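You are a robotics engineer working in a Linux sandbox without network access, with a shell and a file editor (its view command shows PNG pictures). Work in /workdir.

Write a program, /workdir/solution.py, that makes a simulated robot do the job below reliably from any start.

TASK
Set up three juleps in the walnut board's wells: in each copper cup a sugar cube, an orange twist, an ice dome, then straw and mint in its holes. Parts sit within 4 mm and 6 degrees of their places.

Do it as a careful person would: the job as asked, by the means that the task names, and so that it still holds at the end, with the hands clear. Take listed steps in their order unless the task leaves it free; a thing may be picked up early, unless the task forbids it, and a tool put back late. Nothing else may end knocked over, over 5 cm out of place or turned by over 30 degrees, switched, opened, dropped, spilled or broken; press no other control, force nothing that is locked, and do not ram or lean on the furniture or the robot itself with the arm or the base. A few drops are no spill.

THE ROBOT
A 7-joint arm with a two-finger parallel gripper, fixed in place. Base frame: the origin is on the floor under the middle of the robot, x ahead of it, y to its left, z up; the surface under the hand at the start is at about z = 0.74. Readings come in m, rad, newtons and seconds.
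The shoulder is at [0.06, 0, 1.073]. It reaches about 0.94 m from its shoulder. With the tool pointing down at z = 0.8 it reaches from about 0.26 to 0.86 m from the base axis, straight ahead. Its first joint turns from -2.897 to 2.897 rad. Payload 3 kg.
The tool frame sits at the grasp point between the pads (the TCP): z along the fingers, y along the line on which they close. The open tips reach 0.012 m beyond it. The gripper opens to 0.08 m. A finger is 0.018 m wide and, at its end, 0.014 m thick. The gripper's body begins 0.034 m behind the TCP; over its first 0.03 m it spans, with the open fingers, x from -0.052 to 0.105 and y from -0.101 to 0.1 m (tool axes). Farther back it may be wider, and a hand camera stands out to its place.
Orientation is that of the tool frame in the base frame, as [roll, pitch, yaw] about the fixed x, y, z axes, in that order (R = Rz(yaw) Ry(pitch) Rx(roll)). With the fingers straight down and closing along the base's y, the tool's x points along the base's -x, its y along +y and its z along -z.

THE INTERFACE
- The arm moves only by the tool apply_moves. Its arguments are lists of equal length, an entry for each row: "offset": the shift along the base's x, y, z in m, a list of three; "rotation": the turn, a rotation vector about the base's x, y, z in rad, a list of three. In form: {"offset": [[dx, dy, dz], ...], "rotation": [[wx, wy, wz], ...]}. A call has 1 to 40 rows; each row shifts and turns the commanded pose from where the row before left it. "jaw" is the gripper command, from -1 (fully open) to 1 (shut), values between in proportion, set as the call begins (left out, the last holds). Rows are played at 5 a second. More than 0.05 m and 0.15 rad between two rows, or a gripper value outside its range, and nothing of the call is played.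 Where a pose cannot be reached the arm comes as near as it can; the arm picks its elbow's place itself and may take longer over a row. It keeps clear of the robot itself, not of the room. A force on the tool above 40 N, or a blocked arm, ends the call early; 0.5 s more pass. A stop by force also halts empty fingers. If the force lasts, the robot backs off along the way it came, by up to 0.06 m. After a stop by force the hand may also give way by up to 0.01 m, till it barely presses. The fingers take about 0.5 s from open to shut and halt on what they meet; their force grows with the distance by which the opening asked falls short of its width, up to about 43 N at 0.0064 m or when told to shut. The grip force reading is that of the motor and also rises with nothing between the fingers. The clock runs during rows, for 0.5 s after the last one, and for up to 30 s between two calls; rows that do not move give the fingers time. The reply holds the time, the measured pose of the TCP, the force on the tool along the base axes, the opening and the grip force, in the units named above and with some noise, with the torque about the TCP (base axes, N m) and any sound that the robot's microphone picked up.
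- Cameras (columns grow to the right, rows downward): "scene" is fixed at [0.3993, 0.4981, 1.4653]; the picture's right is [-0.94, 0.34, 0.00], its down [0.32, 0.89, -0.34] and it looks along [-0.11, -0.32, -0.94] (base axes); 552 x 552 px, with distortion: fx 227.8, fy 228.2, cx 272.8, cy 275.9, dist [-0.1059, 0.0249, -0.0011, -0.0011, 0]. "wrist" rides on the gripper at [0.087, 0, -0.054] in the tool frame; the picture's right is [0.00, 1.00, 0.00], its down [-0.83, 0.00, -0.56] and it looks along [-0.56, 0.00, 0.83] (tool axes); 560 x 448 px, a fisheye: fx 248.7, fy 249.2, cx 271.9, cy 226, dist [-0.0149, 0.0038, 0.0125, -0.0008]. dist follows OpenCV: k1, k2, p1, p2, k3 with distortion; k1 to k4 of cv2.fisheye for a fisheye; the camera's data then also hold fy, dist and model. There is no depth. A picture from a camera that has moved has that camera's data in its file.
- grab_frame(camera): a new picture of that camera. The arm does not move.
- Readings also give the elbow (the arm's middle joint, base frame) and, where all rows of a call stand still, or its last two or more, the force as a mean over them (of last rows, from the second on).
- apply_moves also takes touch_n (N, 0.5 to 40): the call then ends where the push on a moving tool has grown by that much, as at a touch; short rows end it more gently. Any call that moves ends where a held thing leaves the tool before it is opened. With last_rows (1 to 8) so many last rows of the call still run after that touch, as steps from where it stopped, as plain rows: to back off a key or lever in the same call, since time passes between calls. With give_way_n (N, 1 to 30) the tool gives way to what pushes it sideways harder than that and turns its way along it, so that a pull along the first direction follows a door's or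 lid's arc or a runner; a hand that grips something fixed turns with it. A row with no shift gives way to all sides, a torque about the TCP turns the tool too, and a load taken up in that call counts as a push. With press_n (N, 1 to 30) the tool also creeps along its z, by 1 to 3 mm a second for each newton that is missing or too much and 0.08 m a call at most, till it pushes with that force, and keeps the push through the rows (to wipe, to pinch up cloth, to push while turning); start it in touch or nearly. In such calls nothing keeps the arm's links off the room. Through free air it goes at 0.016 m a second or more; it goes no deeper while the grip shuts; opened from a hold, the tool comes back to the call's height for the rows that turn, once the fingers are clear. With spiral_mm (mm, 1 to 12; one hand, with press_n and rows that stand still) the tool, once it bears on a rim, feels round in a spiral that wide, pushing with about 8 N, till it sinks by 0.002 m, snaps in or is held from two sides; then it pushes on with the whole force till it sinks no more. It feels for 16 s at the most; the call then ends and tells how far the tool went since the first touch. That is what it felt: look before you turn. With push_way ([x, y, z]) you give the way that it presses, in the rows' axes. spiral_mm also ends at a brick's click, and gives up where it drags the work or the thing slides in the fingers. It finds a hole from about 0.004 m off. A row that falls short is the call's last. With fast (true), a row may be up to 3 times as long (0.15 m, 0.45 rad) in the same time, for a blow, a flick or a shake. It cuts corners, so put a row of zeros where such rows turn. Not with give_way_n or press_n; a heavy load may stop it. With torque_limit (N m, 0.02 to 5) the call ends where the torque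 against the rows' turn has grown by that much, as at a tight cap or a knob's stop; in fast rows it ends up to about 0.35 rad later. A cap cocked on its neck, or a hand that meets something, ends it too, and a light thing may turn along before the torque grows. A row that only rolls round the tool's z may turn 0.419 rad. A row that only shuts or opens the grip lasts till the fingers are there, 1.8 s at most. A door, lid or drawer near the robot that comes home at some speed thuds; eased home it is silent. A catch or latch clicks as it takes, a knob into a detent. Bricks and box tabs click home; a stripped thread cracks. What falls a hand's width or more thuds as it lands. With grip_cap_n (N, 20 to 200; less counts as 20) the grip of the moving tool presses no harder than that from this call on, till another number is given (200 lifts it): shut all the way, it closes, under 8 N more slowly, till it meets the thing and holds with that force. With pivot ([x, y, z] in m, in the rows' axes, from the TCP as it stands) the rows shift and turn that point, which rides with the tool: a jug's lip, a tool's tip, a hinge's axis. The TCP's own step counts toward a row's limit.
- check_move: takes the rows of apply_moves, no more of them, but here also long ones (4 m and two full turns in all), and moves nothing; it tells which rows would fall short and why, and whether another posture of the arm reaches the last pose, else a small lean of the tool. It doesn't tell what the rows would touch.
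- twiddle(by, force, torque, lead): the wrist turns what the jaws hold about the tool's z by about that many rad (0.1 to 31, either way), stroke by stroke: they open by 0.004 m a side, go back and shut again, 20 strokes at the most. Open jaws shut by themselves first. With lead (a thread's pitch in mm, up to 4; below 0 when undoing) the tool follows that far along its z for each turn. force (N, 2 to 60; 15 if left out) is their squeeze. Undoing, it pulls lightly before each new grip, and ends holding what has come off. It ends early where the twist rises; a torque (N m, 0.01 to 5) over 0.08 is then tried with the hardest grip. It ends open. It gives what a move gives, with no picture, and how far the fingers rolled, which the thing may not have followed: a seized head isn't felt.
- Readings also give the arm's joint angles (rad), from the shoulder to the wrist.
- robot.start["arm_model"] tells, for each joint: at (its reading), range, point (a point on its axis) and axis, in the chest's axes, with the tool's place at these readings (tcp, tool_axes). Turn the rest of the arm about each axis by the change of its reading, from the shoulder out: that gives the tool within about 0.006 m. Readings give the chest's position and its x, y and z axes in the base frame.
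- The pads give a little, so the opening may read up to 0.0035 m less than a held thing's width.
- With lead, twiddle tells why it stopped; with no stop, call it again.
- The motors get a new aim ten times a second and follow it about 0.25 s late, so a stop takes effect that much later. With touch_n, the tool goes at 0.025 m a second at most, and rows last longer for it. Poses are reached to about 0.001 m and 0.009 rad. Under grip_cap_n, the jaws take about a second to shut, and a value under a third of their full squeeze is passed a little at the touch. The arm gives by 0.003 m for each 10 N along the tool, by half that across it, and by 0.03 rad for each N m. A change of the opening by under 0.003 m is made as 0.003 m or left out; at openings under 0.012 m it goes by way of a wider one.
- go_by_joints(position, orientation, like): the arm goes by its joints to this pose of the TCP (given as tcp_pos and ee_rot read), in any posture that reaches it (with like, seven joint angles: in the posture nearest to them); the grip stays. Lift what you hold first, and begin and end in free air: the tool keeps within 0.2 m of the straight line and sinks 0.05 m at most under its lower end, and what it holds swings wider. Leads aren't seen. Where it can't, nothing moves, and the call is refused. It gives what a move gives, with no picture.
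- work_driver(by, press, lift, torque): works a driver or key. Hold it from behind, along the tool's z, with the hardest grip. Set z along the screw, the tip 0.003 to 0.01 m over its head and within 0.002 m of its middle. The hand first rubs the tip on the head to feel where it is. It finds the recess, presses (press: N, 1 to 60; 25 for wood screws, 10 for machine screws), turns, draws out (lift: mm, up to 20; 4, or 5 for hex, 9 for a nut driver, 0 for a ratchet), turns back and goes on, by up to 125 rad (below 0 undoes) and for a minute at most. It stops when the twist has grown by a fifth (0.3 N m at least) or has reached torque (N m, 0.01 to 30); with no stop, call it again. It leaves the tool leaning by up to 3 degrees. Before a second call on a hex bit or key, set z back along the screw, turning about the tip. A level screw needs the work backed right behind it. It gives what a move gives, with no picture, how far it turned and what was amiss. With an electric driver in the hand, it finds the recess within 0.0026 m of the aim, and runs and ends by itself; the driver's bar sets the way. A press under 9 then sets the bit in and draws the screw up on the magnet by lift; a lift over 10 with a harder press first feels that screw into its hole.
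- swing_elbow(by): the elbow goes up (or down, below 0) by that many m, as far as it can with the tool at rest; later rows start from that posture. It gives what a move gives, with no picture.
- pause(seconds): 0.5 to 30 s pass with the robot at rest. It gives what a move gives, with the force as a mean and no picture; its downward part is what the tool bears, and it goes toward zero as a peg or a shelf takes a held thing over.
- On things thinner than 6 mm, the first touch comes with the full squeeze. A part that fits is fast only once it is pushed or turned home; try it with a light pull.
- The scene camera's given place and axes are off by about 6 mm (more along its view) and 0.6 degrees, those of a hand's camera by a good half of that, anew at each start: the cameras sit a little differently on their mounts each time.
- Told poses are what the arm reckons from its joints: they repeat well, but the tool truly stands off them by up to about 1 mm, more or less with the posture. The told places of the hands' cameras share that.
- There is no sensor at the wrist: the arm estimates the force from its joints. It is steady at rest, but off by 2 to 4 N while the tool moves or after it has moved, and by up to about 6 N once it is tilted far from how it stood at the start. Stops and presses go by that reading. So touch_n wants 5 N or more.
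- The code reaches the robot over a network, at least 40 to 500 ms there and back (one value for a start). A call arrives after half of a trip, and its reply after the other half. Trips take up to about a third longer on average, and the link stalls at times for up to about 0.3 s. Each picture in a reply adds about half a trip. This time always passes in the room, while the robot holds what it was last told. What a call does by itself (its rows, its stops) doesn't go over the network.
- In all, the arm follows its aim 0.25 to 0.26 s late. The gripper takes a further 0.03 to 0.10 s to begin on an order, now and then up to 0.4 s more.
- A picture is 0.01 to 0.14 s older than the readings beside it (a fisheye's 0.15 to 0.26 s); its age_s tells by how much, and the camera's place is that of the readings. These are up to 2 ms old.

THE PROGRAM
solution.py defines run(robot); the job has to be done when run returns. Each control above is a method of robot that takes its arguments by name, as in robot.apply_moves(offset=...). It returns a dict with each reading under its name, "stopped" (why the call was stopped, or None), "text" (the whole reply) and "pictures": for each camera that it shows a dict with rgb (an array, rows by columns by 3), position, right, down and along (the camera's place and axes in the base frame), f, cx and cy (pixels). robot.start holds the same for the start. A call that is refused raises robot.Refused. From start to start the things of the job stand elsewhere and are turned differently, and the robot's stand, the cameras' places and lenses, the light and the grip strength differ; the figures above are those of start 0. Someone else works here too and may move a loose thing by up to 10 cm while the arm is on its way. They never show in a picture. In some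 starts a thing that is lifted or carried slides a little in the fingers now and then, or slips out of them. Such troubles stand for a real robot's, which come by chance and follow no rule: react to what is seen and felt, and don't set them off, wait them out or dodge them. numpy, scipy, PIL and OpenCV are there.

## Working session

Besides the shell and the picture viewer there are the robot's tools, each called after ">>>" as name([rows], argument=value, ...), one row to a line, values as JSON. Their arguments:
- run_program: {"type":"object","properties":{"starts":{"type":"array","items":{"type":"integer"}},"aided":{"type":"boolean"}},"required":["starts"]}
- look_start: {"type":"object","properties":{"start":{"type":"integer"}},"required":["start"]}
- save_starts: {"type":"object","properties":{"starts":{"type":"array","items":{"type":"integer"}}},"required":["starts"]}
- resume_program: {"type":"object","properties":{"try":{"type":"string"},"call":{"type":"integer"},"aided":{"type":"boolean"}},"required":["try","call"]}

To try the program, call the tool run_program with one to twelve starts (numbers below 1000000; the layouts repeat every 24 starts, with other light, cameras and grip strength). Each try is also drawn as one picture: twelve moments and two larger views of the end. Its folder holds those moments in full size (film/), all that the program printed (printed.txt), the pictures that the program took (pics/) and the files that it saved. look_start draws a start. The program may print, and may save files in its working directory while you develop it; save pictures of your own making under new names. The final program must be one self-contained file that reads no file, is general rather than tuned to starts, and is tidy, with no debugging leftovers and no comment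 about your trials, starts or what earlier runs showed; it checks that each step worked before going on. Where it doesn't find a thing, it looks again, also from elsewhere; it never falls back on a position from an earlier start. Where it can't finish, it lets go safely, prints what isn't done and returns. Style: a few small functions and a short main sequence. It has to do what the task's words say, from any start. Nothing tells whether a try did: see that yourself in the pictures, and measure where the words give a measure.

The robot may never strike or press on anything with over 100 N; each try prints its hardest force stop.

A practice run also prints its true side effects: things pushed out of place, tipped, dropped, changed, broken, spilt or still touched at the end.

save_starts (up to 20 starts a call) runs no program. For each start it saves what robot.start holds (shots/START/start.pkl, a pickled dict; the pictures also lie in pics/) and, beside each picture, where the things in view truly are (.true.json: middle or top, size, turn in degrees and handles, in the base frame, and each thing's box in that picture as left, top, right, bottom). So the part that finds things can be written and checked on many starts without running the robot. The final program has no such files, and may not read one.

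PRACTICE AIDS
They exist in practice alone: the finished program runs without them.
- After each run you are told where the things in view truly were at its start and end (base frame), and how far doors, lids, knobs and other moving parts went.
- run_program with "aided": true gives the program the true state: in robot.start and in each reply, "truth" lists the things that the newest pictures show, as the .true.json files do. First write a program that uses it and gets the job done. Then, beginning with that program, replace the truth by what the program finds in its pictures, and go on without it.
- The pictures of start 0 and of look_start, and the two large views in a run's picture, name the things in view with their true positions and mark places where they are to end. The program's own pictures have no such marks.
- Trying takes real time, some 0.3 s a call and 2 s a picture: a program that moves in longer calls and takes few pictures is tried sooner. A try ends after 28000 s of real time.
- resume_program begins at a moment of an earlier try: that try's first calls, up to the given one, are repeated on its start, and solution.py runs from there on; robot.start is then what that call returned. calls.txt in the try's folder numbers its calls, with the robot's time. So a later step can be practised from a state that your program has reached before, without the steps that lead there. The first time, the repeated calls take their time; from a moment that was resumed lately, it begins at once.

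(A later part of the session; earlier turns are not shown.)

```bash
cd /workdir && wc -l src/*.py && cat mk.sh && cat src/k_job.py
```

```text
   181 src/a_geom.py
   161 src/b_arm.py
   148 src/c_pic.py
   101 src/d_cal.py
   223 src/e_find.py
    79 src/f_peek.py
   222 src/f_stick.py
   155 src/g_room.py
   175 src/h_plan.py
   112 src/h_push.py
   227 src/i_hand.py
   146 src/j_count.py
   603 src/k_job.py
  2533 total
#!/bin/bash
# usage: mk.sh extra.py  -> solution.py = src/* + extra
cat src/*.py "$@" > solution.py


# ------------------------------------------------------------------ taking a part

def look_closely(counter, part, yaw):
    """Measures a loose part from near by; raises Trouble if it isn't where it was."""
    hand, kind = counter.hand, part.kind
    hand.open(max(kind.opening, 0.05))
    pictures = hand.look_round(part.middle + 0.04 * UP * (kind in (CUP, DOME, STRAW)), yaw, 0.2 if kind is MINT else 0.16)
    if kind in (STRAW, MINT) and part.way[2] > 0.9:
        seen = sure([fit_planted(kind, pictures, part.pose(HOLE_DEPTH * UP) - HOLE_DEPTH * UP)], 0.6)
    else:
        seen = find(kind, pictures, part.middle, 0.02)
    seen = [other for other in seen if np.linalg.norm(other.middle - part.middle) < 0.006 and other.way @ part.way > 0.99]
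    if not seen:
        counter.look_about([kind], part.middle)
        raise Trouble(f"the {kind.name} isn't where it was")
    spin = turn_vector(seen[0].pose.R.T @ part.pose.R)[2]
    part.pose = seen[0].pose.spun(spin - wrap(spin, 2 * np.pi / max(kind.turns, 2)) * (kind.turns != ROUND))


def approach(hand, part, grasp):
    hand.open(part.kind.opening)
    hand.travel((part.pose @ grasp).backed(0.04))
    hand.raise_elbow()


def take(counter, part, grasp):
    """Goes the last way to a part and grips it. Fingers that land on the dish's rim try again, less wide open."""
    hand, kind, goal = counter.hand, part.kind, part.pose @ grasp
    try:
        arrived = hand.feel(goal)
        if not arrived and kind in (CUBE, TWIST) and np.linalg.norm(hand.pose.p - goal.p) < 0.006:
            hand.go(hand.aim.backed(0.0005))
            hand.open(kind.width + 0.004)
            arrived = hand.feel(goal)
        if not arrived:
            if np.linalg.norm(hand.pose.p - goal.p) > {MINT: 0.007, TWIST: 0.0045}.get(kind, 0.003):
                raise Trouble(f"the fingers met something beside the {kind.name}")
            hand.go(hand.aim.backed(0.0005))
        hand.grip(part, grasp)
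    except Trouble:
        counter.planner.shunned.append(goal)
        hand.open(kind.opening)
        hand.move(goal.backed(0.04), stride=0.015)
        raise
    counter.refresh()


def lift(hand):
    rise = 0.03 if hand.load.kind in (CUP, DOME) else 0.05
    hand.go(hand.aim.shifted(0.008 * UP), hand.aim.shifted(rise * UP), stride=0.015)
    hand.snap()


def fetch(counter, part, grasp):
    """Looks at a loose part and takes it, if it still lies there when the hand arrives."""
    hand = counter.hand
    for _ in range(2):
        look_closely(counter, part, hand.joints.split(part.pose @ grasp)[1])
        approach(hand, part, grasp)
        if still_shows(hand.snap(), part):
            break
    take(counter, part, grasp)
    lift(hand)


def showings(hand, pose):
    """Tool poses, turned like this one, that show the foot of the load against bare marble.
    The first are those to which the way is short and, for a cup, low."""
    low, shape, options = pose.R @ hand.held(0.015 * UP), hand.shape(), []
    sight, rough = low - pose.R @ LENS, thinned(shape, 0.012)
    for spot in hand.relief.open_spots()[:14]:
        nears = (Pose(spot + sight * height / sight[2] - low, pose.R) for height in (0.05, 0.08, 0.12))
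        for near in islice((near for near in nears if hand.headroom(near, shape) <= 0), 1):
            height = near.p[2] + hand.clearance(rough, hand.aim, near, pose)[0] if hand.load.kind is CUP else 0.0
            options.append((apart(spot, pose.p) + 5 * height, near))
    return (near for _, near in sorted(options, key=lambda option: option[0]) if hand.joints.solve(near) is not None)


def measure_load(hand, pose):
    """Finds out how a cup, straw or stalk hangs from the fingers while the tool is turned like this pose."""
    kind = hand.load.kind
    for near in islice(chain([pose] * (kind is MINT), showings(hand, pose)), 4):
        hand.travel(near)
        picture = hand.snap()
        guess = picture.tool @ hand.held
        seen = fit_held_cup(picture, guess) if kind is CUP else fit_held(picture, kind, guess)
        if seen.quality > 0.65:
            hand.held = picture.tool.inverse() @ seen.pose
            return
    raise Trouble(f"the {kind.name} doesn't hang as it should")


def set_down(counter, pose):
    """Lowers the load to a pose on the counter and leaves it there."""
    hand = counter.hand
    goal = clear_of_counter(pose @ hand.held.inverse(), parting(hand.load.kind))
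    hand.travel(goal.shifted(0.04 * UP))
    hand.feel(goal)
    hand.release()
    counter.refresh()


def put_back(counter):
    """Takes the load back to where it came from."""
    hand, part = counter.hand, counter.hand.load
    if part.kind in (STRAW, MINT) and part.way[2] > 0.9:
        upright = turn(swing(part.way, UP)) @ part.pose.R
        thread_in(hand, Pose(part.pose(0.02 * UP) - 0.02 * UP, upright), counter.dome_at(part.foot))
        hand.release()
    else:
        set_down(counter, part.pose)


def laying_place(counter, stalk, grasp):
    """A pose on the bare counter in which a stalk that is held so can be left, and then be taken from beyond its leaves."""
    planner, best = counter.planner.among(counter.things(stalk)), (np.inf, None)
    for spot, yaw in product(planner.relief.open_spots()[:16], ALL_ROUND[::2]):
        if best[0] > 0.5:
            laid = Part(MINT, spot + 0.003 * UP - 0.07 * heading(yaw), yaw, unit(heading(yaw) + 0.12 * UP)).pose
            rolled = min((laid.spun(angle) for angle in ALL_ROUND), key=lambda pose: (pose @ grasp).R[2, 2])
            cost = 3 * planner.relief.fine(laid(skin(MINT, 0.004)) + 0.005 * UP)
            for pose in (laid @ grasp_on(MINT, 0.75, 0.0), clear_of_counter(rolled @ grasp, MINT.opening)):
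                cost += planner.best([(pose, 0.0)], MINT.opening)[0] if cost < best[0] else 0.0
            best = min(best, (cost, rolled), key=lambda option: option[0])
    if best[0] == np.inf:
        raise Missing("there is no room to lay a mint stalk out")
    return best[1]


def lay_out(counter, stalk, grasp):
    """Lays a stalk that is in the way, or hard to get at, on the bare counter."""
    hand, place = counter.hand, laying_place(counter, stalk, grasp)
    fetch(counter, stalk, grasp)
    set_down(counter, place)
    counter.note(MINT, hand.look_round(stalk.middle, hand.joints.split(hand.aim)[1], 0.22), stalk.middle, 0.06)
    counter.refresh()


def make_room(counter, kind, seat, host, cost):
    """Lays out a stalk if that makes it easier to bring a part of this kind; tells whether it did."""
    parts = [part for part in counter.loose if part.kind is kind]
    stalks = [stalk for stalk in counter.loose if stalk.kind is MINT
              and (kind is MINT or any(counter.plan(part, seat, host, stalk)[0] < cost - 1.5 for part in parts
                                       if apart(part.middle, stalk.middle) < 0.2))]
    options = [(*counter.choose(crown_grasps(stalk), stalk), stalk) for stalk in stalks]
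    risk, grasp, stalk = min(options, key=lambda option: option[0], default=(np.inf, None, None))
    if risk < cost - 1:
        lay_out(counter, stalk, grasp)
    return risk < cost - 1


def uncover(counter):
    """Takes away the stalks that lie across the dish, and looks for what they have hidden."""
    for stalk in counter.lying_stalks():
        stem = stalk.pose(np.outer(np.linspace(0, STICK, 60), UP))
        under = stem[counter.hand.relief.dish_rim[counter.hand.relief.cells(stem)] > 0]
        grasp = counter.choose(crown_grasps(stalk), stalk)[1] if len(under) else None
        if grasp:
            lay_out(counter, stalk, grasp)
            counter.look_about((CUBE, TWIST), under.mean(0))


# ------------------------------------------------------------------ putting a part in its place

def over(hand, seat, height):
    """The tool's pose that holds its load this high over where it is let go."""
    return release_pose(hand.load.kind, seat, hand.held.inverse()).shifted(height * UP)


def feel_in(hand, seat, depth):
    """Lowers the load into an opening this deep; tells whether it went in, and else lifts it off the rim again.
    A straw that meets the rim isn't felt, but slides up between the fingers."""
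    hand.settle(seat)
    start, held, straw = hand.aim, hand.held, hand.load.kind is STRAW
    if straw:
        hand.feel(start.shifted(-0.013 * UP))
        hand.snap()
    if np.linalg.norm(hand.held.p - held.p) < 0.003:
        hand.feel(hand.aim.shifted(UP * (over(hand, seat, 0.0).p[2] - hand.aim.p[2])))
        hand.snap()
        if hand.pose.p[2] - over(hand, seat, 0.0).p[2] < (0.011 if straw else 0.005):
            return True
        sunk = seat.p[2] + depth - (hand.pose @ hand.held).p[2]
        hand.held = hand.held.backed(-np.clip(sunk - 0.001, -0.003, 0.03 if straw else 0.003))
    hand.go(start.shifted(0.008 * UP))
    return False


def edge_in(hand, seat):
    """Lowers a cup aslant until its low edge dips into the well, leads that edge to the wall and lets the rest follow."""
    def lower(height):
        return hand.feel(hand.aim.shifted(UP * (seat.p[2] + height - (hand.pose @ hand.held).p[2])))

    away = -unit(at_height(hand.aim.R[:, 0], 0.0))
    options = [(lead, Pose(seat.p, turn(0.12 * np.cross(UP, lead)) @ seat.R)) for lead in (away, -away)]
    lead, aslant = min(options, key=lambda option: hand.joints.solve(over(hand, option[1], 0.0)) is None)
    hand.go(over(hand, aslant.shifted(-0.002 * lead), WELL_DEPTH + 0.007))
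    hand.settle(aslant.shifted(-0.002 * lead))
    if lower(WELL_DEPTH + 0.001):
        hand.go(hand.aim.shifted(0.003 * lead), stride=0.0015)
        hand.settle(aslant.shifted(0.0013 * lead))
        if lower(0.0045):
            hand.feel(over(hand, seat, 0.003), over(hand, seat, 0.0))
    hand.snap()
    return (hand.pose @ hand.held).p[2] - seat.p[2] < 0.0035


def set_cup(hand, seat):
    """Centres a cup over its well by sight and lowers it in, trying a little to either side if it catches."""
    for aside in (0.0, 0.0008, -0.0008):
        measure_load(hand, over(hand, seat, 0.0))
        hand.travel(over(hand, seat, WELL_DEPTH + 0.018))
        hand.go(over(hand, seat, WELL_DEPTH + 0.008))
        if edge_in(hand, fit_well(hand.snap(), seat).shifted(aside * hand.aim.R[:, 1])):
            return
        hand.go(hand.aim.shifted(0.025 * UP))
    raise Trouble("a cup catches on the edge of its well")


def set_dome(hand, seat):
    depth = CUP_HEIGHT - DOME.seat[2]
    hand.travel(over(hand, seat, depth + 0.01))
    for aside in 0.002 * np.vstack([np.zeros(3), circle(4)]):
        hand.snap()
        hand.go(over(hand, seat.shifted(aside), depth - 0.002))
        if feel_in(hand, seat.shifted(aside), depth):
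            return
    raise Trouble("an ice dome catches on its cup's rim")


def drop_in(hand, seat):
    """Holds a cube or twist just over its cup; a cube so level that it won't tumble as it lands."""
    hand.travel(over(hand, seat, 0.02))
    hand.snap()
    hand.go(over(hand, seat, 0.009))
    if hand.load.kind is CUBE:
        hand.level(over(hand, seat, 0.0).R)
    hand.feel(hand.aim.shifted(over(hand, seat, 0.0).p - hand.pose.p))
    hand.snap()
    if hand.load.kind is TWIST and hand.width < hand.span - 0.0003:
        raise Trouble("a twist has rolled between the fingers")


def thread_in(hand, seat, dome):
    """Feeds a straw or stalk into a hole of a dome, or of the block, having measured how it hangs from the fingers."""
    depth = HOLE_DEPTH if dome else BLOCK_DEPTH
    for aside in 0.0012 * np.vstack([np.zeros((2, 3)), circle(6)]):
        measure_load(hand, over(hand, seat, 0.09))
        height = seat.p[2] + depth + 0.006 - (over(hand, seat, 0.0) @ hand.held).p[2]
        hand.travel(over(hand, seat, height + 0.012))
        picture = hand.snap()
        hole = seat.shifted(aside + (dome_offset(picture, dome) if dome and hand.load.kind is STRAW else 0.0))
        hand.go(over(hand, hole, height))
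        if feel_in(hand, hole, depth):
            return
    raise Trouble(f"the {hand.load.kind.name} doesn't find its hole")


def within_hole(stalk, seat):
    """Makes a stalk as it was seen agree with the play in its hole; gives the hole's floor as it must lie then."""
    rim = seat.inverse()(stalk.pose(HOLE_DEPTH * UP)) * [1, 1, 0]
    foot = rim + np.clip(seat.inverse()(stalk.foot) - rim, -2 * HOLE_PLAY, 2 * HOLE_PLAY) * [1, 1, 0]
    stalk.pose = hung(MINT, stalk.pose, seat(foot), seat(rim + HOLE_DEPTH * UP)).pose
    return Pose(seat(np.clip(0.0, np.maximum(foot, rim) - HOLE_PLAY, np.minimum(foot, rim) + HOLE_PLAY)), seat.R)


def grasps_from_above(stalk, hole):
    """Tool poses that take a planted stalk by its leaves with the fingers clear of the straw, each with a cost."""
    axes = turn(swing(UP, stalk.way)) @ hole.R
    return [(Pose(stalk.pose(CROWN * UP) - aside * axes[:, 0], axes @ turn(lean) @ facing(side + yaw)).backed(0.004),
             abs(yaw) + 100 * aside + 4 * np.linalg.norm(lean))
            for side, yaw, aside, lean in product((0.0, np.pi), (0.0, 0.25, -0.25, 0.5, -0.5), (0.0, 0.003, 0.006),
                                                  np.vstack([np.zeros(3), 0.15 * circle(4), 0.3 * circle(4)]))]


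def stand_up(counter, stalk, well):
    """Leans a planted stalk lightly on a wall of its hole, since it won't stay upright: on the side that brings it
    nearer to its place. The dome slides in its cup, so the stalk's foot first nudges it the other way."""
    hand, seat, place = counter.hand, counter.seat(MINT, well), counter.place(MINT, well)
    off = (counter.placed[well][CUP].foot - counter.place(CUP, well).p) @ place.R
    wall = place.R[:, 0] * (1 if off[0] < -0.0003 else -1)
    middle = at_height(place([off[0], off[1] / 2, 0.0]) - 0.001 * wall, seat.p[2])

    def leaning(out):
        rim = middle + out * wall + HOLE_DEPTH * UP
        return hung(MINT, stalk.pose, rim - HOLE_DEPTH * UP - HOLE_PLAY * wall, rim).pose.shifted(0.003 * UP)

    grasp = counter.choose(grasps_from_above(stalk, seat), stalk)[1]
    if not grasp:
        raise Missing("there is no room to stand a mint stalk up")
    approach(hand, stalk, grasp)
    take(counter, stalk, grasp)
    crown = hand.pose(hand.pose.inverse()(stalk.pose(CROWN * UP)) * [1, 0, 1])
    hand.held = hand.pose.inverse() @ hung(MINT, stalk.pose, stalk.foot, crown).pose
    hand.go(hand.aim.shifted(0.003 * UP), leaning(0.0) @ hand.held.inverse(), stride=0.004)
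    hand.go(leaning(HOLE_PLAY - 0.001) @ hand.held.inverse(), stride=0.002)
    hand.settle(leaning(HOLE_PLAY - 0.001))
    hand.go(hand.aim.shifted(0.0013 * wall), stride=0.0007)
    hand.go(hand.aim.shifted(UP * (seat.p[2] - 0.0002 - (hand.pose @ hand.held).p[2])))
    hand.snap()
    hand.release()


def deliver(counter, part, seat):
    hand, kind = counter.hand, part.kind
    if kind in (STRAW, MINT):
        thread_in(hand, seat, counter.dome_at(seat.p))
    else:
        {CUP: set_cup, CUBE: drop_in, TWIST: drop_in, DOME: set_dome}[kind](hand, seat)
    hand.release()
    part.pose = seat


def bring(counter, kind, well):
    """Takes the handiest loose part of a kind to its seat at a well."""
    seat, host = counter.seat(kind, well), counter.host(kind, well)
    if kind in (CUBE, TWIST):
        uncover(counter)
    if not any(part.kind is kind for part in counter.loose):
        counter.search([kind], counter.sweep(-0.03))
    plans = [(*counter.plan(part, seat, host), part) for part in counter.loose if part.kind is kind]
    if not plans:
        raise Missing(f"no {kind.name} can be found")
    cost, grasp, spin, part = min(plans, key=lambda option: option[0])
    if cost > 3.5 and make_room(counter, kind, seat, host, cost):
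        return
    if cost == np.inf:
        raise Missing(f"the {kind.name} is out of reach")
    fetch(counter, part, grasp)
    deliver(counter, part, seat.spun(spin))
    counter.loose.remove(part)
    counter.placed[well][kind] = part
    counter.refresh()


def reseat(counter, part, seat):
    """Lifts a cup, dome or straw that sits badly, and puts it in again."""
    cost, grasp, spin = counter.plan(part, seat)
    if cost == np.inf:
        raise Missing(f"the {part.kind.name} sits badly and is out of reach")
    approach(counter.hand, part, grasp)
    take(counter, part, grasp)
    lift(counter.hand)
    deliver(counter, part, seat.spun(spin))


# ------------------------------------------------------------------ nudging what lies in a cup

def peering_pose(hand, floor, yaw):
    """A pose that has the camera look down into a cup, past the stalk in hand."""
    shape, stem, options = hand.shape(), hand.held(np.outer(np.linspace(0, STICK, 20), UP)) - LENS, []
    for aside, tilt, roll in product((0, 0.8, -0.8, 1.6, -1.6), (0.1, -0.1), (0, 0.3, -0.3, 0.55, -0.55)):
        R = turn(roll * heading(yaw + aside)) @ facing(yaw + aside, tilt)
        pose = Pose(floor(0.15 * UP) - R @ LENS, R)
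        pose = pose.shifted(UP * max(hand.headroom(pose, shape), 0.0))
        if unit(stem @ R.T)[:, 2].min() > -np.cos(0.22):
            options.append((pose(LENS)[2] + 0.01 * (abs(aside) + abs(roll)), pose))
    postures = ((hand.joints.solve(pose), cost, pose) for cost, pose in options)
    options = [(cost + 0.03 * hand.joints.unease(q), pose) for q, cost, pose in postures if q is not None]
    if not options:
        raise Missing("a cup can't be looked into with a stalk in hand")
    return min(options, key=lambda option: option[0])[1]


def take_poker(counter, floor):
    """Takes a mint stalk; gives a pose of the tool from which to work with it on a floor, or None if room had to be made."""
    plans = [(*counter.planner.among(counter.things(stalk)).poker(stalk, floor.shifted(POKE_HEIGHT * UP)), stalk)
             for stalk in counter.lying_stalks()]
    cost, grasp, axes, stalk = min(plans, key=lambda option: option[0], default=(np.inf, None, None, None))
    if cost > 4.2 and make_room(counter, MINT, None, None, cost):
        return None
    if cost == np.inf:
        raise Missing("there is no stalk at hand to nudge with")
    fetch(counter, stalk, grasp)
    return Pose(floor(0.225 * UP), axes)


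def plumb(hand, pose):
    """The tool's axes, nearest to those of this pose, at which the stalk in hand points straight down."""
    measure_load(hand, pose)
    return turn(swing(pose.R @ hand.held.R[:, 2], UP)) @ pose.R


def flat(floor, poses):
    """The places and yaws of poses on a cup's floor."""
    poses = [floor.inverse() @ pose for pose in poses]
    return np.array([complex(*pose.p[:2]) for pose in poses]), np.array([bearing(pose.R[:, 0]) for pose in poses])


def poke(hand, axes, floor, start, end):
    """Lowers the stalk's tip to a cup's floor, pushes from start to end and takes it out again.
    Tells where the push began and ended; it has no end if the tip landed on something."""
    def tip_at(spot, height):
        return Pose(floor([spot.real, spot.imag, POKE_HEIGHT + height]) - axes @ hand.held.p, axes)

    def tip():
        return flat(floor, [hand.pose @ hand.held])[0][0]

    hand.travel(tip_at(start / 2, CUP_HEIGHT + 0.012))
    hand.go(tip_at(start, 0.04), tip_at(start, 0.018))
    hand.settle(tip_at(start, 0.0) @ hand.held)
    began, ended = tip(), None
    if not hand.feel(hand.aim.shifted(UP * (tip_at(start, 0.0).p - hand.pose.p)[2])):
        sunk = (hand.pose @ hand.held).p[2] - floor.p[2]
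        if sunk < 0.007:
            hand.held = hand.held.shifted(-sunk * hand.held.R[:, 2])
            hand.go(hand.aim.shifted(POKE_HEIGHT * UP))
    if (hand.pose @ hand.held).p[2] - floor.p[2] < 0.007:
        began = tip()
        hand.go(hand.aim.shifted(tip_at(end, 0.0).p - tip_at(began, 0.0).p), stride=0.0015)
        ended = tip()
    back = hand.aim.shifted(0.002 * unit(tip_at(start, 0.0).p - tip_at(end, 0.0).p))
    hand.go(back, back.shifted(0.02 * UP), tip_at(end / 2, CUP_HEIGHT + 0.012))
    return began, ended


def nudge(counter, well):
    """Pushes the cube and twist in a cup to their places with the tip of a mint stalk."""
    hand, floor = counter.hand, counter.floor(well)
    kinds = [kind for kind in (CUBE, TWIST) if kind in counter.placed[well]]
    nudger = Nudger(kinds, flat(floor, [counter.place(kind, well) for kind in kinds]), hand.dice)
    pose, last = take_poker(counter, floor), None
    if not pose:
        return
    peering = peering_pose(hand, floor, hand.joints.split(pose)[1])
    for allowed in np.linspace(0.5, 0.9, 24):
        hand.travel(peering)
        parts = counter.contents(well, [hand.snap()])
        if len(parts) < len(kinds) or max(error(part, counter.place(part.kind, well)) for part in parts) < allowed:
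            break
        state = flat(floor, [part.pose for part in parts])
        if last:
            nudger.learn(*last, state)
        stroke = nudger.plan(state)
        last = state, *poke(hand, plumb(hand, pose), floor, *stroke)
    put_back(counter)


def rake(counter, stalk):
    """Pushes a stalk out of a tight or far corner with the tip of another."""
    hand = counter.hand
    look_closely(counter, stalk, hand.joints.azimuth(stalk.middle))
    way = counter.planner.among(counter.things(stalk)).raking(stalk)[1]
    pose = way and take_poker(counter, Pose(way[0], np.eye(3)))
    if pose:
        axes = plumb(hand, pose)
        first, *rest = (Pose(tip - axes @ hand.held.p, axes) for tip in way)
        hand.travel(first.shifted(0.05 * UP))
        hand.raise_elbow()
        if hand.feel(first):
            hand.feel(*rest)
        hand.go(hand.aim.shifted(0.05 * UP), stride=0.02)
        put_back(counter)
        counter.look_about([MINT], stalk.middle)


def free_corners(counter):
    """Sees to the stalk that is hardest to grip while another is at hand to rake it out; tells whether there was need."""
    stalks = counter.lying_stalks()
    risks = [(*counter.choose(crown_grasps(stalk), stalk), stalk) for stalk in stalks if len(stalks) > 1]
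    risk, grasp, stalk = max(risks, key=lambda option: option[0], default=(0.0, None, None))
    if risk > 4.2 and counter.planner.among(counter.things(stalk)).raking(stalk)[0] < risk - 1.5:
        rake(counter, stalk)
    elif risk > 3 and grasp:
        lay_out(counter, stalk, grasp)
    else:
        return False
    return True


# ------------------------------------------------------------------ checking and setting right

def inspect(counter, kind, well):
    """The part as it stands at its seat, or None."""
    hand, seat = counter.hand, counter.seat(kind, well)
    hand.open(max(hand.width, 0.06))
    if kind in (STRAW, MINT):
        yaws = counter.board.yaw + np.array([0.25, 0.75, 1.25, 1.75]) * np.pi
        yaws = sorted(yaws, key=lambda yaw: wrap(yaw - hand.joints.azimuth(seat.p) - 0.8))
        stick = fit_planted(kind, [hand.look(seat.p + 0.195 * UP - 0.1 * heading(yaw), yaw, 0.3) for yaw in yaws], seat.p)
        return stick if stick.quality > 0.6 else None
    pictures = hand.look_round(seat(kind.outline[-1][0] * UP), hand.joints.split(hand.aim)[1], 0.14)
    return next(iter(find(kind, pictures, seat.p, 0.025, floor=seat.p[2])), None)


def error(part, seat):
    """How far a part is from its seat, as a share of the 4 mm and 6 degrees that are allowed."""
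    turned = 0.0 if part.kind.turns == ROUND else wrap(part.yaw - bearing(seat.R[:, 0]), 2 * np.pi / part.kind.turns)
    return max(abs(part.foot[2] - seat.p[2]) / 0.004, apart(part.middle, seat.p) / 0.004, apart(part.foot, seat.p) / 0.004,
               np.hypot(turned, np.arccos(min(part.way[2], 1.0))) / np.radians(6))


def check_contents(counter, kind, well, leniency):
    """Looks into a cup; tells whether what lies there is in its place, and else nudges it."""
    counter.hand.open(0.06)
    parts = counter.contents(well, counter.hand.look_round(counter.floor(well)(0.01 * UP), counter.board.yaw + np.pi / 2, 0.14, 0.06))
    for part in parts:
        counter.placed[well][part.kind].pose = part.pose
    if not any(part.kind is kind for part in parts):
        raise Missing(f"the {kind.name} doesn't show in its cup")
    if max(error(part, counter.place(part.kind, well)) for part in parts) < 0.72 + leniency:
        return True
    nudge(counter, well)
    return False


def check(counter, kind, well, leniency):
    """Looks at a part that has been put in; tells whether it is in its place, and else tries to set it right."""
    seen = inspect(counter, kind, well)
    if kind is CUP and not (seen and apart(seen.foot, counter.place(CUP, well).p) < 0.0017):
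        counter.follow_board()
    part, seat, place = counter.placed[well][kind], counter.seat(kind, well), counter.place(kind, well)
    if not seen:
        del counter.placed[well][kind]
        counter.look_about([kind], seat.p)
        raise Trouble(f"the {kind.name} didn't arrive in its place")
    part.pose = seen.face(counter.board.yaw).pose if kind.turns != ROUND else seen.pose
    seat = within_hole(part, seat) if kind is MINT else seat
    counter.refresh()
    if max(error(part, seat), error(part, place)) < (0.86 if kind in (STRAW, MINT) else 0.7) + leniency:
        return True
    if kind is MINT:
        stand_up(counter, part, well)
    else:
        reseat(counter, part, seat)
    return False


def recover(counter, kind, well):
    """Frees the hand after a trouble, and finds out where things have got to."""
    hand, part = counter.hand, counter.hand.load
    if part and hand.holds(part.kind):
        with suppress(Trouble):
            put_back(counter)
    if hand.load:
        spot, hand.load = hand.pose.p, None
        hand.open(parting(part.kind))
        hand.move(hand.aim.backed(0.04))
        if part in counter.loose:
            counter.loose.remove(part)
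            if part.kind is kind and apart(spot, counter.seat(kind, well).p) < 0.03:
                counter.placed[well][kind] = part
            else:
                counter.look_about([part.kind], spot)
    if part and part.kind is CUP:
        counter.follow_board()


def advance(counter, kind, well, leniency):
    """Takes the next step to get a part of a kind into its place at a well; tells whether it is there."""
    if kind in counter.placed[well]:
        return (check_contents if kind in (CUBE, TWIST) else check)(counter, kind, well, leniency)
    if not (kind is MINT and leniency < 0.06 and free_corners(counter)):
        bring(counter, kind, well)
    return False


def fit(counter, kind, well, least=0.0):
    """Works at a part until it is in its place, asking a little less of it each time; tells whether it got there."""
    troubled = False
    for leniency in np.linspace(least, 0.13, 14):
        try:
            if troubled:
                troubled = False
                recover(counter, kind, well)
            if advance(counter, kind, well, leniency):
                return True
        except Trouble as trouble:
            print(f"trouble: {trouble}")
            troubled = True
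            if isinstance(trouble, Missing):
                break
    with suppress(Trouble):
        recover(counter, kind, well)
    return False


def set_up(counter):
    """Builds the juleps layer by layer; gives what is left undone. A part that failed gets a second go,
    and the stalks, which a touch can shift, a second look."""
    undone = []
    for kind in KINDS[1:]:
        wells = [well for well in (2, 1, 0) if counter.host(kind, well)]
        again = [well for well in wells if not fit(counter, kind, well) or kind is MINT]
        failed = [well for well in again if not fit(counter, kind, well, 0.1)]
        undone += [f"the {kind.name} of julep {well + 1}" for well in range(3) if well in failed or well not in wells]
    return undone


def run(robot):
    hand = Hand(robot)
    try:
        counter = survey(hand)
    except Trouble as trouble:
        print(f"not done: all three juleps, since {trouble}")
        return
    for missing in set_up(counter):
        print(f"not done: {missing}")
    with suppress(Trouble):
        hand.travel(Pose(at_height(counter.board.foot, 1.1), facing(counter.far)))
        hand.snap()
```

```bash
cd /workdir && cat src/i_hand.py src/j_count.py
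```

```text
# ------------------------------------------------------------------ moving, looking and gripping

class Trouble(Exception):
    """Something that keeps a step from going as planned."""


class Missing(Trouble):
    """A trouble that another go at the step wouldn't mend."""


class Hand(Arm):
    """The arm with its camera and its load. It keeps clear of what its relief holds."""

    def __init__(self, robot):
        super().__init__(robot)
        self.mount, self.white, self.relief = np.zeros(6), None, None
        self.load = self.held = self.span = None
        self.sights, self.dice = [], np.random.default_rng(0)

    def shape(self):
        """Points on the hand and its load, in the tool frame."""
        load = [self.held(skin(self.load.kind, 0.004))] if self.load else []
        return np.vstack([hand_skin(self.width)] + load)

    def headroom(self, pose, shape):
        return self.relief.headroom(pose(shape)) if self.relief else 0.0

    def holds(self, kind):
        """A straw is held too lightly for the grip force to tell; the camera checks on that."""
        return abs(self.width - self.span) < 0.004 and (self.squeeze > 3 or kind is STRAW)

    def check_load(self):
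        if self.load and not self.holds(self.load.kind):
            raise Trouble(f"the {self.load.kind.name} slipped from the fingers")

    def go(self, *poses, **options):
        arrived = self.move(*poses, **options)
        self.check_load()
        if not arrived:
            raise Trouble("the arm was stopped on its way")

    def within_reach(self, pose):
        """The pose, drawn towards the middle of the arm's range as far as it has to be."""
        way = heading(self.joints.azimuth(pose.p)) * np.sign(0.55 - apart(pose.p, self.joints.shoulder))
        nearer = (pose.shifted(pull * way) for pull in np.arange(0, 0.3, 0.015))
        return next((near for near in nearer if self.joints.solve(near) is not None), pose)

    def clearance(self, shape, *poses):
        """The level at which the tool passes over everything from pose to pose, and how far that lifts it at most."""
        path = [poses[0]] + [step for start, end in zip(poses, poses[1:]) for step in self.steps(start, end, 0.015)]
        rises = np.maximum([self.headroom(pose, shape) for pose in path], 0.0)
        return max(rises + [pose.p[2] for pose in path]), rises.max()

    def go_round(self, goal):
        """Goes half the way to a pose, so that the load passes beside tall things rather than over them."""
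        shape, way = thinned(self.shape(), 0.012), self.steps(self.aim, goal, 0.015)
        half = way[len(way) // 2]
        direct = self.clearance(shape, self.aim, goal)[0]
        if direct > max(self.aim.p[2], goal.p[2]) + 0.015:
            vias = [half.shifted(far * aside) for far in (0.07, 0.14, 0.21) for aside in circle(8)]
            options = [(self.clearance(shape, self.aim, via, goal)[0] + 0.1 * apart(via.p, half.p), via) for via in vias]
            for cost, via in sorted(options, key=lambda option: option[0]):
                if cost < direct and self.joints.solve(via) is not None:
                    return self.pass_over(via.shifted(UP * max(self.headroom(via, self.shape()), 0.0)))

    def pass_over(self, goal):
        """Goes to a pose, over whatever stands in the way; tells whether the joints could follow."""
        (level, rise), way = self.clearance(self.shape(), self.aim, goal), []
        if rise > 0.001:
            way = [self.within_reach(Pose(at_height(end.p, level), end.R)) for end in (self.aim, self.aim, goal, goal)]
        arrived = self.move(*way, goal, goal, goal, goal)
        self.check_load()
        if self.stopped:
            raise Trouble("the arm met something on its way")
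        return arrived

    def aloft(self, pose):
        """A pose like this one, high over the counter and at an easy reach."""
        return self.within_reach(Pose(at_height(self.joints.shoulder, 1.09) + 0.47 * heading(self.joints.azimuth(pose.p)),
                                      pose.R))

    def unwind(self, goal):
        """Rises, straightening a wrist that has flipped over, and takes a fresh posture high over the goal."""
        self.pass_over(self.aloft(self.aim))
        for _ in range(8):
            if self.pose.p[2] > 0.99:
                return self.by_joints(self.aloft(goal))
            self.move(Pose(self.pose.p + 0.05 * UP, self.joints.forward(np.r_[self.q[:5], max(self.q[5], -0.2), self.q[6]])[1]))

    def travel(self, goal):
        """Goes to a pose, and unwinds the arm where it has wound itself up on the way."""
        if self.load and self.load.kind is CUP:
            self.go_round(goal)
        if not self.pass_over(goal) or self.joints.wound_up(self.q):
            self.unwind(goal)
            if not self.pass_over(goal):
                raise Trouble("the arm couldn't get to a place")

    def frame(self):
        self.rest()
        self.check_load()
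        data = self.robot.grab_frame(camera="wrist")["pictures"]["wrist"]
        self.sights.append((self.pose.R, told_axes(data)))
        return data, self.pose, self.width

    def snap(self):
        """A picture, with the tool's pose as the camera's data tell it, which is finer than the arm's reading.
        It also keeps track of a straw, which slides easily between the fingers."""
        data, pose, width = self.frame()
        tool = Pose(pose.p, told_axes(data).T @ tool_from_camera(self.sights)[0])
        picture = Picture(data, tool, width, self.mount, self.white)
        if self.load and self.load.kind is STRAW:
            self.held = self.held.backed(-slide_of(picture, tool @ self.held))
        return picture

    def level(self, axes):
        """Rocks the wrist until it comes to rest along these axes, more exactly than it can be told to."""
        goal = Pose(self.aim.p, tool_from_camera(self.sights)[1] @ axes)
        for slack in np.linspace(0.0008, 0.002, 50):
            if (np.linalg.norm(self.pose.R[:, 2] - goal.R[:, 2]) < slack + 0.0004
                    and np.linalg.norm(self.snap().tool.R[:, 2] - axes[:, 2]) < slack):
                return
            self.go(Pose(goal.p, turn(self.dice.uniform(-0.04, 0.04, 3)) @ goal.R), goal)

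    def settle(self, goal, slack=0.0004):
        """Nudges the load until its foot stands over the goal's, making up for the play in the joints."""
        for allowed in np.linspace(slack, 2 * slack, 16):
            miss = goal.p - (self.pose @ self.held).p
            if np.hypot(*miss[:2]) < allowed:
                return
            self.go(self.aim.shifted(np.clip(0.8 * miss, -0.002, 0.002) * [1, 1, 0]))

    def viewpoint(self, lens, yaw, tilt):
        """The pose that takes the camera to a place, or as near as the arm and the things on the counter let it."""
        azimuth, shape = self.joints.azimuth(lens), self.shape()
        yaw = azimuth + np.clip(0.8 + wrap(yaw - azimuth - 0.8), -1.85, 3.45)
        way = heading(azimuth) * np.sign(0.55 - apart(lens, self.joints.shoulder))
        for pull, lean in product(np.arange(0, 0.3, 0.02), (0.0, 0.15, 0.3)):
            R = turn(lean * np.cross(UP, way)) @ facing(yaw, tilt)
            pose = Pose(lens + pull * way - R @ LENS, R)
            pose = pose.shifted(UP * max(self.headroom(pose, shape), 0.0))
            if self.joints.solve(pose) is not None:
                return pose
        return self.aim

    def look(self, lens, yaw, tilt=0.0):
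        self.travel(self.viewpoint(lens, yaw, tilt))
        return self.snap()

    def look_round(self, spot, yaw, height=0.16, spread=0.3):
        """Three pictures of a spot from above, facing along yaw unless another way gets nearer."""
        best = (np.inf, [])
        for aside in (0.0, 0.5 * np.pi, -0.5 * np.pi, np.pi):
            lenses = spot + height * (UP + spread * np.array([[-1.1, 1, 0], [-1.1, -1, 0], [0.4, 0, 0]])
                                      @ turn((yaw + aside) * UP).T)
            poses = [self.viewpoint(lens, yaw + aside, -0.15) for lens in lenses]
            miss = sum(2 * apart(pose(LENS), lens) + 0.5 * (pose(LENS) - lens)[2] for pose, lens in zip(poses, lenses))
            best = min(best, (miss + 0.01 * abs(aside), poses), key=lambda option: option[0])
            if best[0] < 0.03:
                break
        pictures = []
        for pose in best[1]:
            self.travel(pose)
            pictures.append(self.snap())
        return pictures

    def firmness(self):
        """The grip force, as the mean of a few readings."""
        readings = []
        for _ in range(4):
            self.play(self.aim)
            readings.append(self.squeeze)
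        return np.mean(readings)

    def pinch_lightly(self, kind):
        """The jaws stop only roughly where asked, and would crush a straw if asked for less than its width.
        So they close to about that width until they happen to bite, and the bite lasts through a small lift."""
        here = self.aim
        for spare in np.r_[np.linspace(0.0004, 0.0001, 30), np.linspace(0.0001, 0.0, 15)]:
            self.open(kind.pinch + spare, rows=5)
            if self.squeeze > 0.9 and self.firmness() > 1.3:
                self.go(here.shifted(0.004 * UP))
                if self.firmness() > 1.1:
                    self.go(here)
                    return True
                self.go(here)
            elif self.width < kind.width - 0.0008:
                return False
            self.open(self.dice.uniform(0.013, kind.opening))
        return False

    def pinch_leaves(self):
        """Leaves give way under a firm grip, so the jaws close a little farther each time until they hold them."""
        for width in min(self.span + 0.0025, MINT.width) - np.arange(0.0023, 0.0095, 0.0009):
            self.open(width, rows=4)
            if self.squeeze > 5 and self.firmness() > 7:
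                return True
            self.open(width + 0.005)
        return False

    def grip(self, part, grasp):
        """Closes on a part and works out how it sits between the pads."""
        self.span = girth(part, self.pose)
        if part.kind is STRAW:
            caught = self.pinch_lightly(STRAW)
        elif part.kind is MINT:
            caught = self.pinch_leaves()
        else:
            self.open(part.kind.pinch + self.span - part.kind.width)
            self.play(self.aim)
            caught = self.holds(part.kind)
        if not caught:
            raise Trouble(f"the fingers missed the {part.kind.name}")
        off = self.snap().tool.inverse() @ part.pose @ grasp
        self.load, self.span = part, self.width
        self.held = Pose(off.p * [1, 0, 1], turn(turn_vector(off.R) * [0, 1, 0])) @ grasp.inverse()

    def release(self):
        """Lets go, and draws the fingers back. A stalk is first loosened, so that it can't fall sideways."""
        part, self.load = self.load, None
        part.pose = self.pose @ self.held
        if part.kind is MINT:
            self.open(self.width + 0.003, rows=4)
        self.open(parting(part.kind))
        self.go(self.aim, self.aim.backed(0.04), stride=0.015)


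# ------------------------------------------------------------------ knowing the counter

class Counter:
    """The board, the parts that lie loose, and those that have been put in their places."""

    def __init__(self, hand, middle, far):
        self.hand, self.middle, self.far = hand, middle, far
        self.board, self.loose, self.placed = None, [], [{}, {}, {}]
        self.planner = None

    def things(self, *but):
        placed = [part for well in self.placed for part in well.values()]
        return [part for part in [self.board, *self.loose, *placed] if part not in but]

    def lying_stalks(self):
        return [part for part in self.loose if part.kind is MINT and part.way[2] < 0.9]

    def refresh(self):
        self.hand.relief.stand(self.things(self.hand.load))

    def host(self, kind, well):
        """What carries a part of this kind, or None while that is missing."""
        return self.board if kind is CUP else self.placed[well].get(DOME if kind in (STRAW, MINT) else CUP)

    def dome_at(self, spot):
        return next((well[DOME] for well in self.placed if DOME in well and apart(well[DOME].foot, spot) < 0.03), None)

    def place(self, kind, well):
        """Where a part belongs on the board."""
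        stack = {CUP, kind, DOME} if kind in (STRAW, MINT) else {CUP, kind}
        return self.board.pose @ Pose(np.sum([part.seat for part in stack], 0) + [(well - 1) * WELL_PITCH, 0, 0], np.eye(3))

    def seat(self, kind, well):
        """Where a part has to go, the way that what carries it has come to stand."""
        host, place = self.host(kind, well), self.place(kind, well)
        if host.kind is DOME:
            return Pose(host.pose(kind.seat), turn(host.yaw * UP))
        if kind is TWIST:  # it has to fall clear of the wall and the cube; its tail puts its middle right of its coil's
            cube = self.placed[well].get(CUBE)
            near = self.floor(well).inverse()(cube.foot)[1] - CUBE.seat[1] if cube else 0.0
            place = place.shifted(place.R @ [-0.0014, np.clip(near / 2 - 0.001, -0.0014, 0.0), 0.0])
        return place if kind is CUP else place.shifted(0.7 * at_height(host.foot - self.place(CUP, well).p, 0.0))

    def floor(self, well):
        """The middle of a cup's floor, with the board's axes."""
        return Pose(at_height(self.placed[well][CUP].foot, self.place(CUBE, well).p[2]), self.board.pose.R)

    def contents(self, well, pictures):
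        """The cube and twist that have been put into a cup, as far as the pictures show them there."""
        parts = [fit_in_cup(kind, pictures, self.floor(well)) for kind in (CUBE, TWIST) if kind in self.placed[well]]
        return [part for part in parts if part.quality > 0.5]

    def plan(self, part, seat, host=None, *gone):
        """The cost of taking a part to a seat, the grasp, and the turn of the seat that goes with it."""
        open_host = host if part.kind in (CUBE, TWIST, DOME) else None
        return self.planner.grasp(part, seat, self.things(part, *gone), self.things(part, open_host, *gone))

    def choose(self, options, part):
        """The cost of the best of the tool's poses at a part, and the grasp that it makes."""
        cost, pose = self.planner.among(self.things(part)).best(options, part.kind.opening)
        return cost, pose and part.pose.inverse() @ pose

    def note(self, kind, pictures, middle, reach):
        """Replaces what was known of a kind's loose parts round a place by what the pictures show."""
        placed = [well[kind] for well in self.placed if kind in well]
        kept = [part for part in self.loose if part.kind is kind and apart(part.middle, middle) >= reach]
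        seen = [part.face(self.far - np.pi / 2) if kind in (CUBE, TWIST, DOME) else part
                for part in find(kind, pictures, middle, reach)
                if all(np.linalg.norm(part.middle - other.middle) > 0.015 for other in placed + kept)]
        self.loose = [part for part in self.loose if part.kind is not kind] + (kept + seen)[:3 - len(placed)]

    def look_about(self, kinds, spot):
        """Looks for the loose parts of these kinds round a place."""
        self.hand.open(0.06)
        pictures = self.hand.look_round(at_height(spot, COUNTER), self.hand.joints.split(self.hand.aim)[1], 0.28)
        for kind in kinds:
            self.note(kind, pictures, spot, 0.17)
        self.refresh()

    def follow_board(self):
        """Measures the board anew. If it has been shifted, so has all that stands on it."""
        self.hand.open(0.06)
        pictures = [picture for side in (-1, 1) for picture in
                    self.hand.look_round(self.board.pose([0.05 * side, 0, 0]), self.far + 0.7 * side, 0.26)]
        for board in find(BOARD, pictures, self.board.foot, 0.12):
            shift = board.face(self.board.yaw).pose @ self.board.pose.inverse()
            if max(apart(shift(end), end) for end in self.board.pose(np.outer([-1, 1], [WELL_PITCH, 0, 0]))) > 0.001:
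                for part in self.things(*self.loose):
                    part.pose = shift @ part.pose
        self.refresh()

    def sweep(self, shift=0.0):
        """Pictures of the whole working area, taken in rows."""
        far, left = heading(self.far), heading(self.far + np.pi / 2)
        rows = ((-0.21, np.linspace(0.32, -0.38, 11), 0.0), (-0.03, np.linspace(-0.38, 0.32, 11), 0.0),
                (0.1, np.linspace(0.26, -0.3, 9), np.pi))
        return [self.hand.look(self.middle + (depth + shift + 0.02 * (-1) ** k) * far + side * left + 1.07 * UP,
                               self.far + yaw, -0.25)
                for depth, sides, yaw in rows for k, side in enumerate(sides)]

    def search(self, kinds, pictures):
        for kind in kinds:
            self.note(kind, pictures, self.middle - 0.1 * heading(self.far) - 0.03 * heading(self.far + np.pi / 2), 0.45)


def overview(hand, shift):
    """Frames from high over the counter, all round the front of the robot."""
    frames = []
    for azimuth, radius, yaw in ((-0.1, 0.42, 0), (0.15, 0.55, 0.7), (0.4, 0.45, 0), (0.6, 0.58, -0.7),
                                 (0.85, 0.45, 0), (1.05, 0.58, 0.7), (1.35, 0.45, 0)):
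        lens = at_height(hand.joints.shoulder, 1.14) + (radius + shift) * heading(azimuth)
        hand.travel(hand.viewpoint(lens, azimuth + yaw, -0.15))
        frames.append(hand.frame())
    return frames


def survey(hand):
    """Measures the camera's mount, then finds the parts and all that stands round them."""
    for shift in (0.0, 0.06, -0.05):
        frames = overview(hand, shift)
        hand.white = white_of([frame[0] for frame in frames])
        pictures = [Picture(*frame, hand.mount, hand.white) for frame in frames]
        hand.mount = calibrate(pictures)
        domes = np.array([dome.foot for dome in find(DOME, pictures, np.array([0.45, 0.3, 0.0]), 0.55)[:3]])
        if len(domes) >= 2:
            break
    else:
        raise Trouble("the ice domes are nowhere to be seen")
    middle = at_height(domes.mean(0), 0.0)
    row = np.linalg.svd((domes - domes.mean(0))[:, :2])[2][0]
    counter = Counter(hand, middle, bearing(middle) + wrap(bearing(row) + np.pi / 2 - bearing(middle), np.pi))
    for shift in (0.0, -0.05):
        pictures = counter.sweep(shift)
        boards = find(BOARD, pictures, middle - 0.12 * heading(counter.far), 0.4)
        if boards:
            break
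    else:
        raise Trouble("the board is nowhere to be seen")
    counter.board = boards[0].face(counter.far - np.pi / 2)
    counter.search(KINDS[1:], pictures)
    hand.relief = Relief(surfaces(pictures), plain_marble(pictures, middle), counter.things(), middle,
                         heading(counter.far))
    counter.planner = Planner(hand.joints, hand.relief)
    return counter
```

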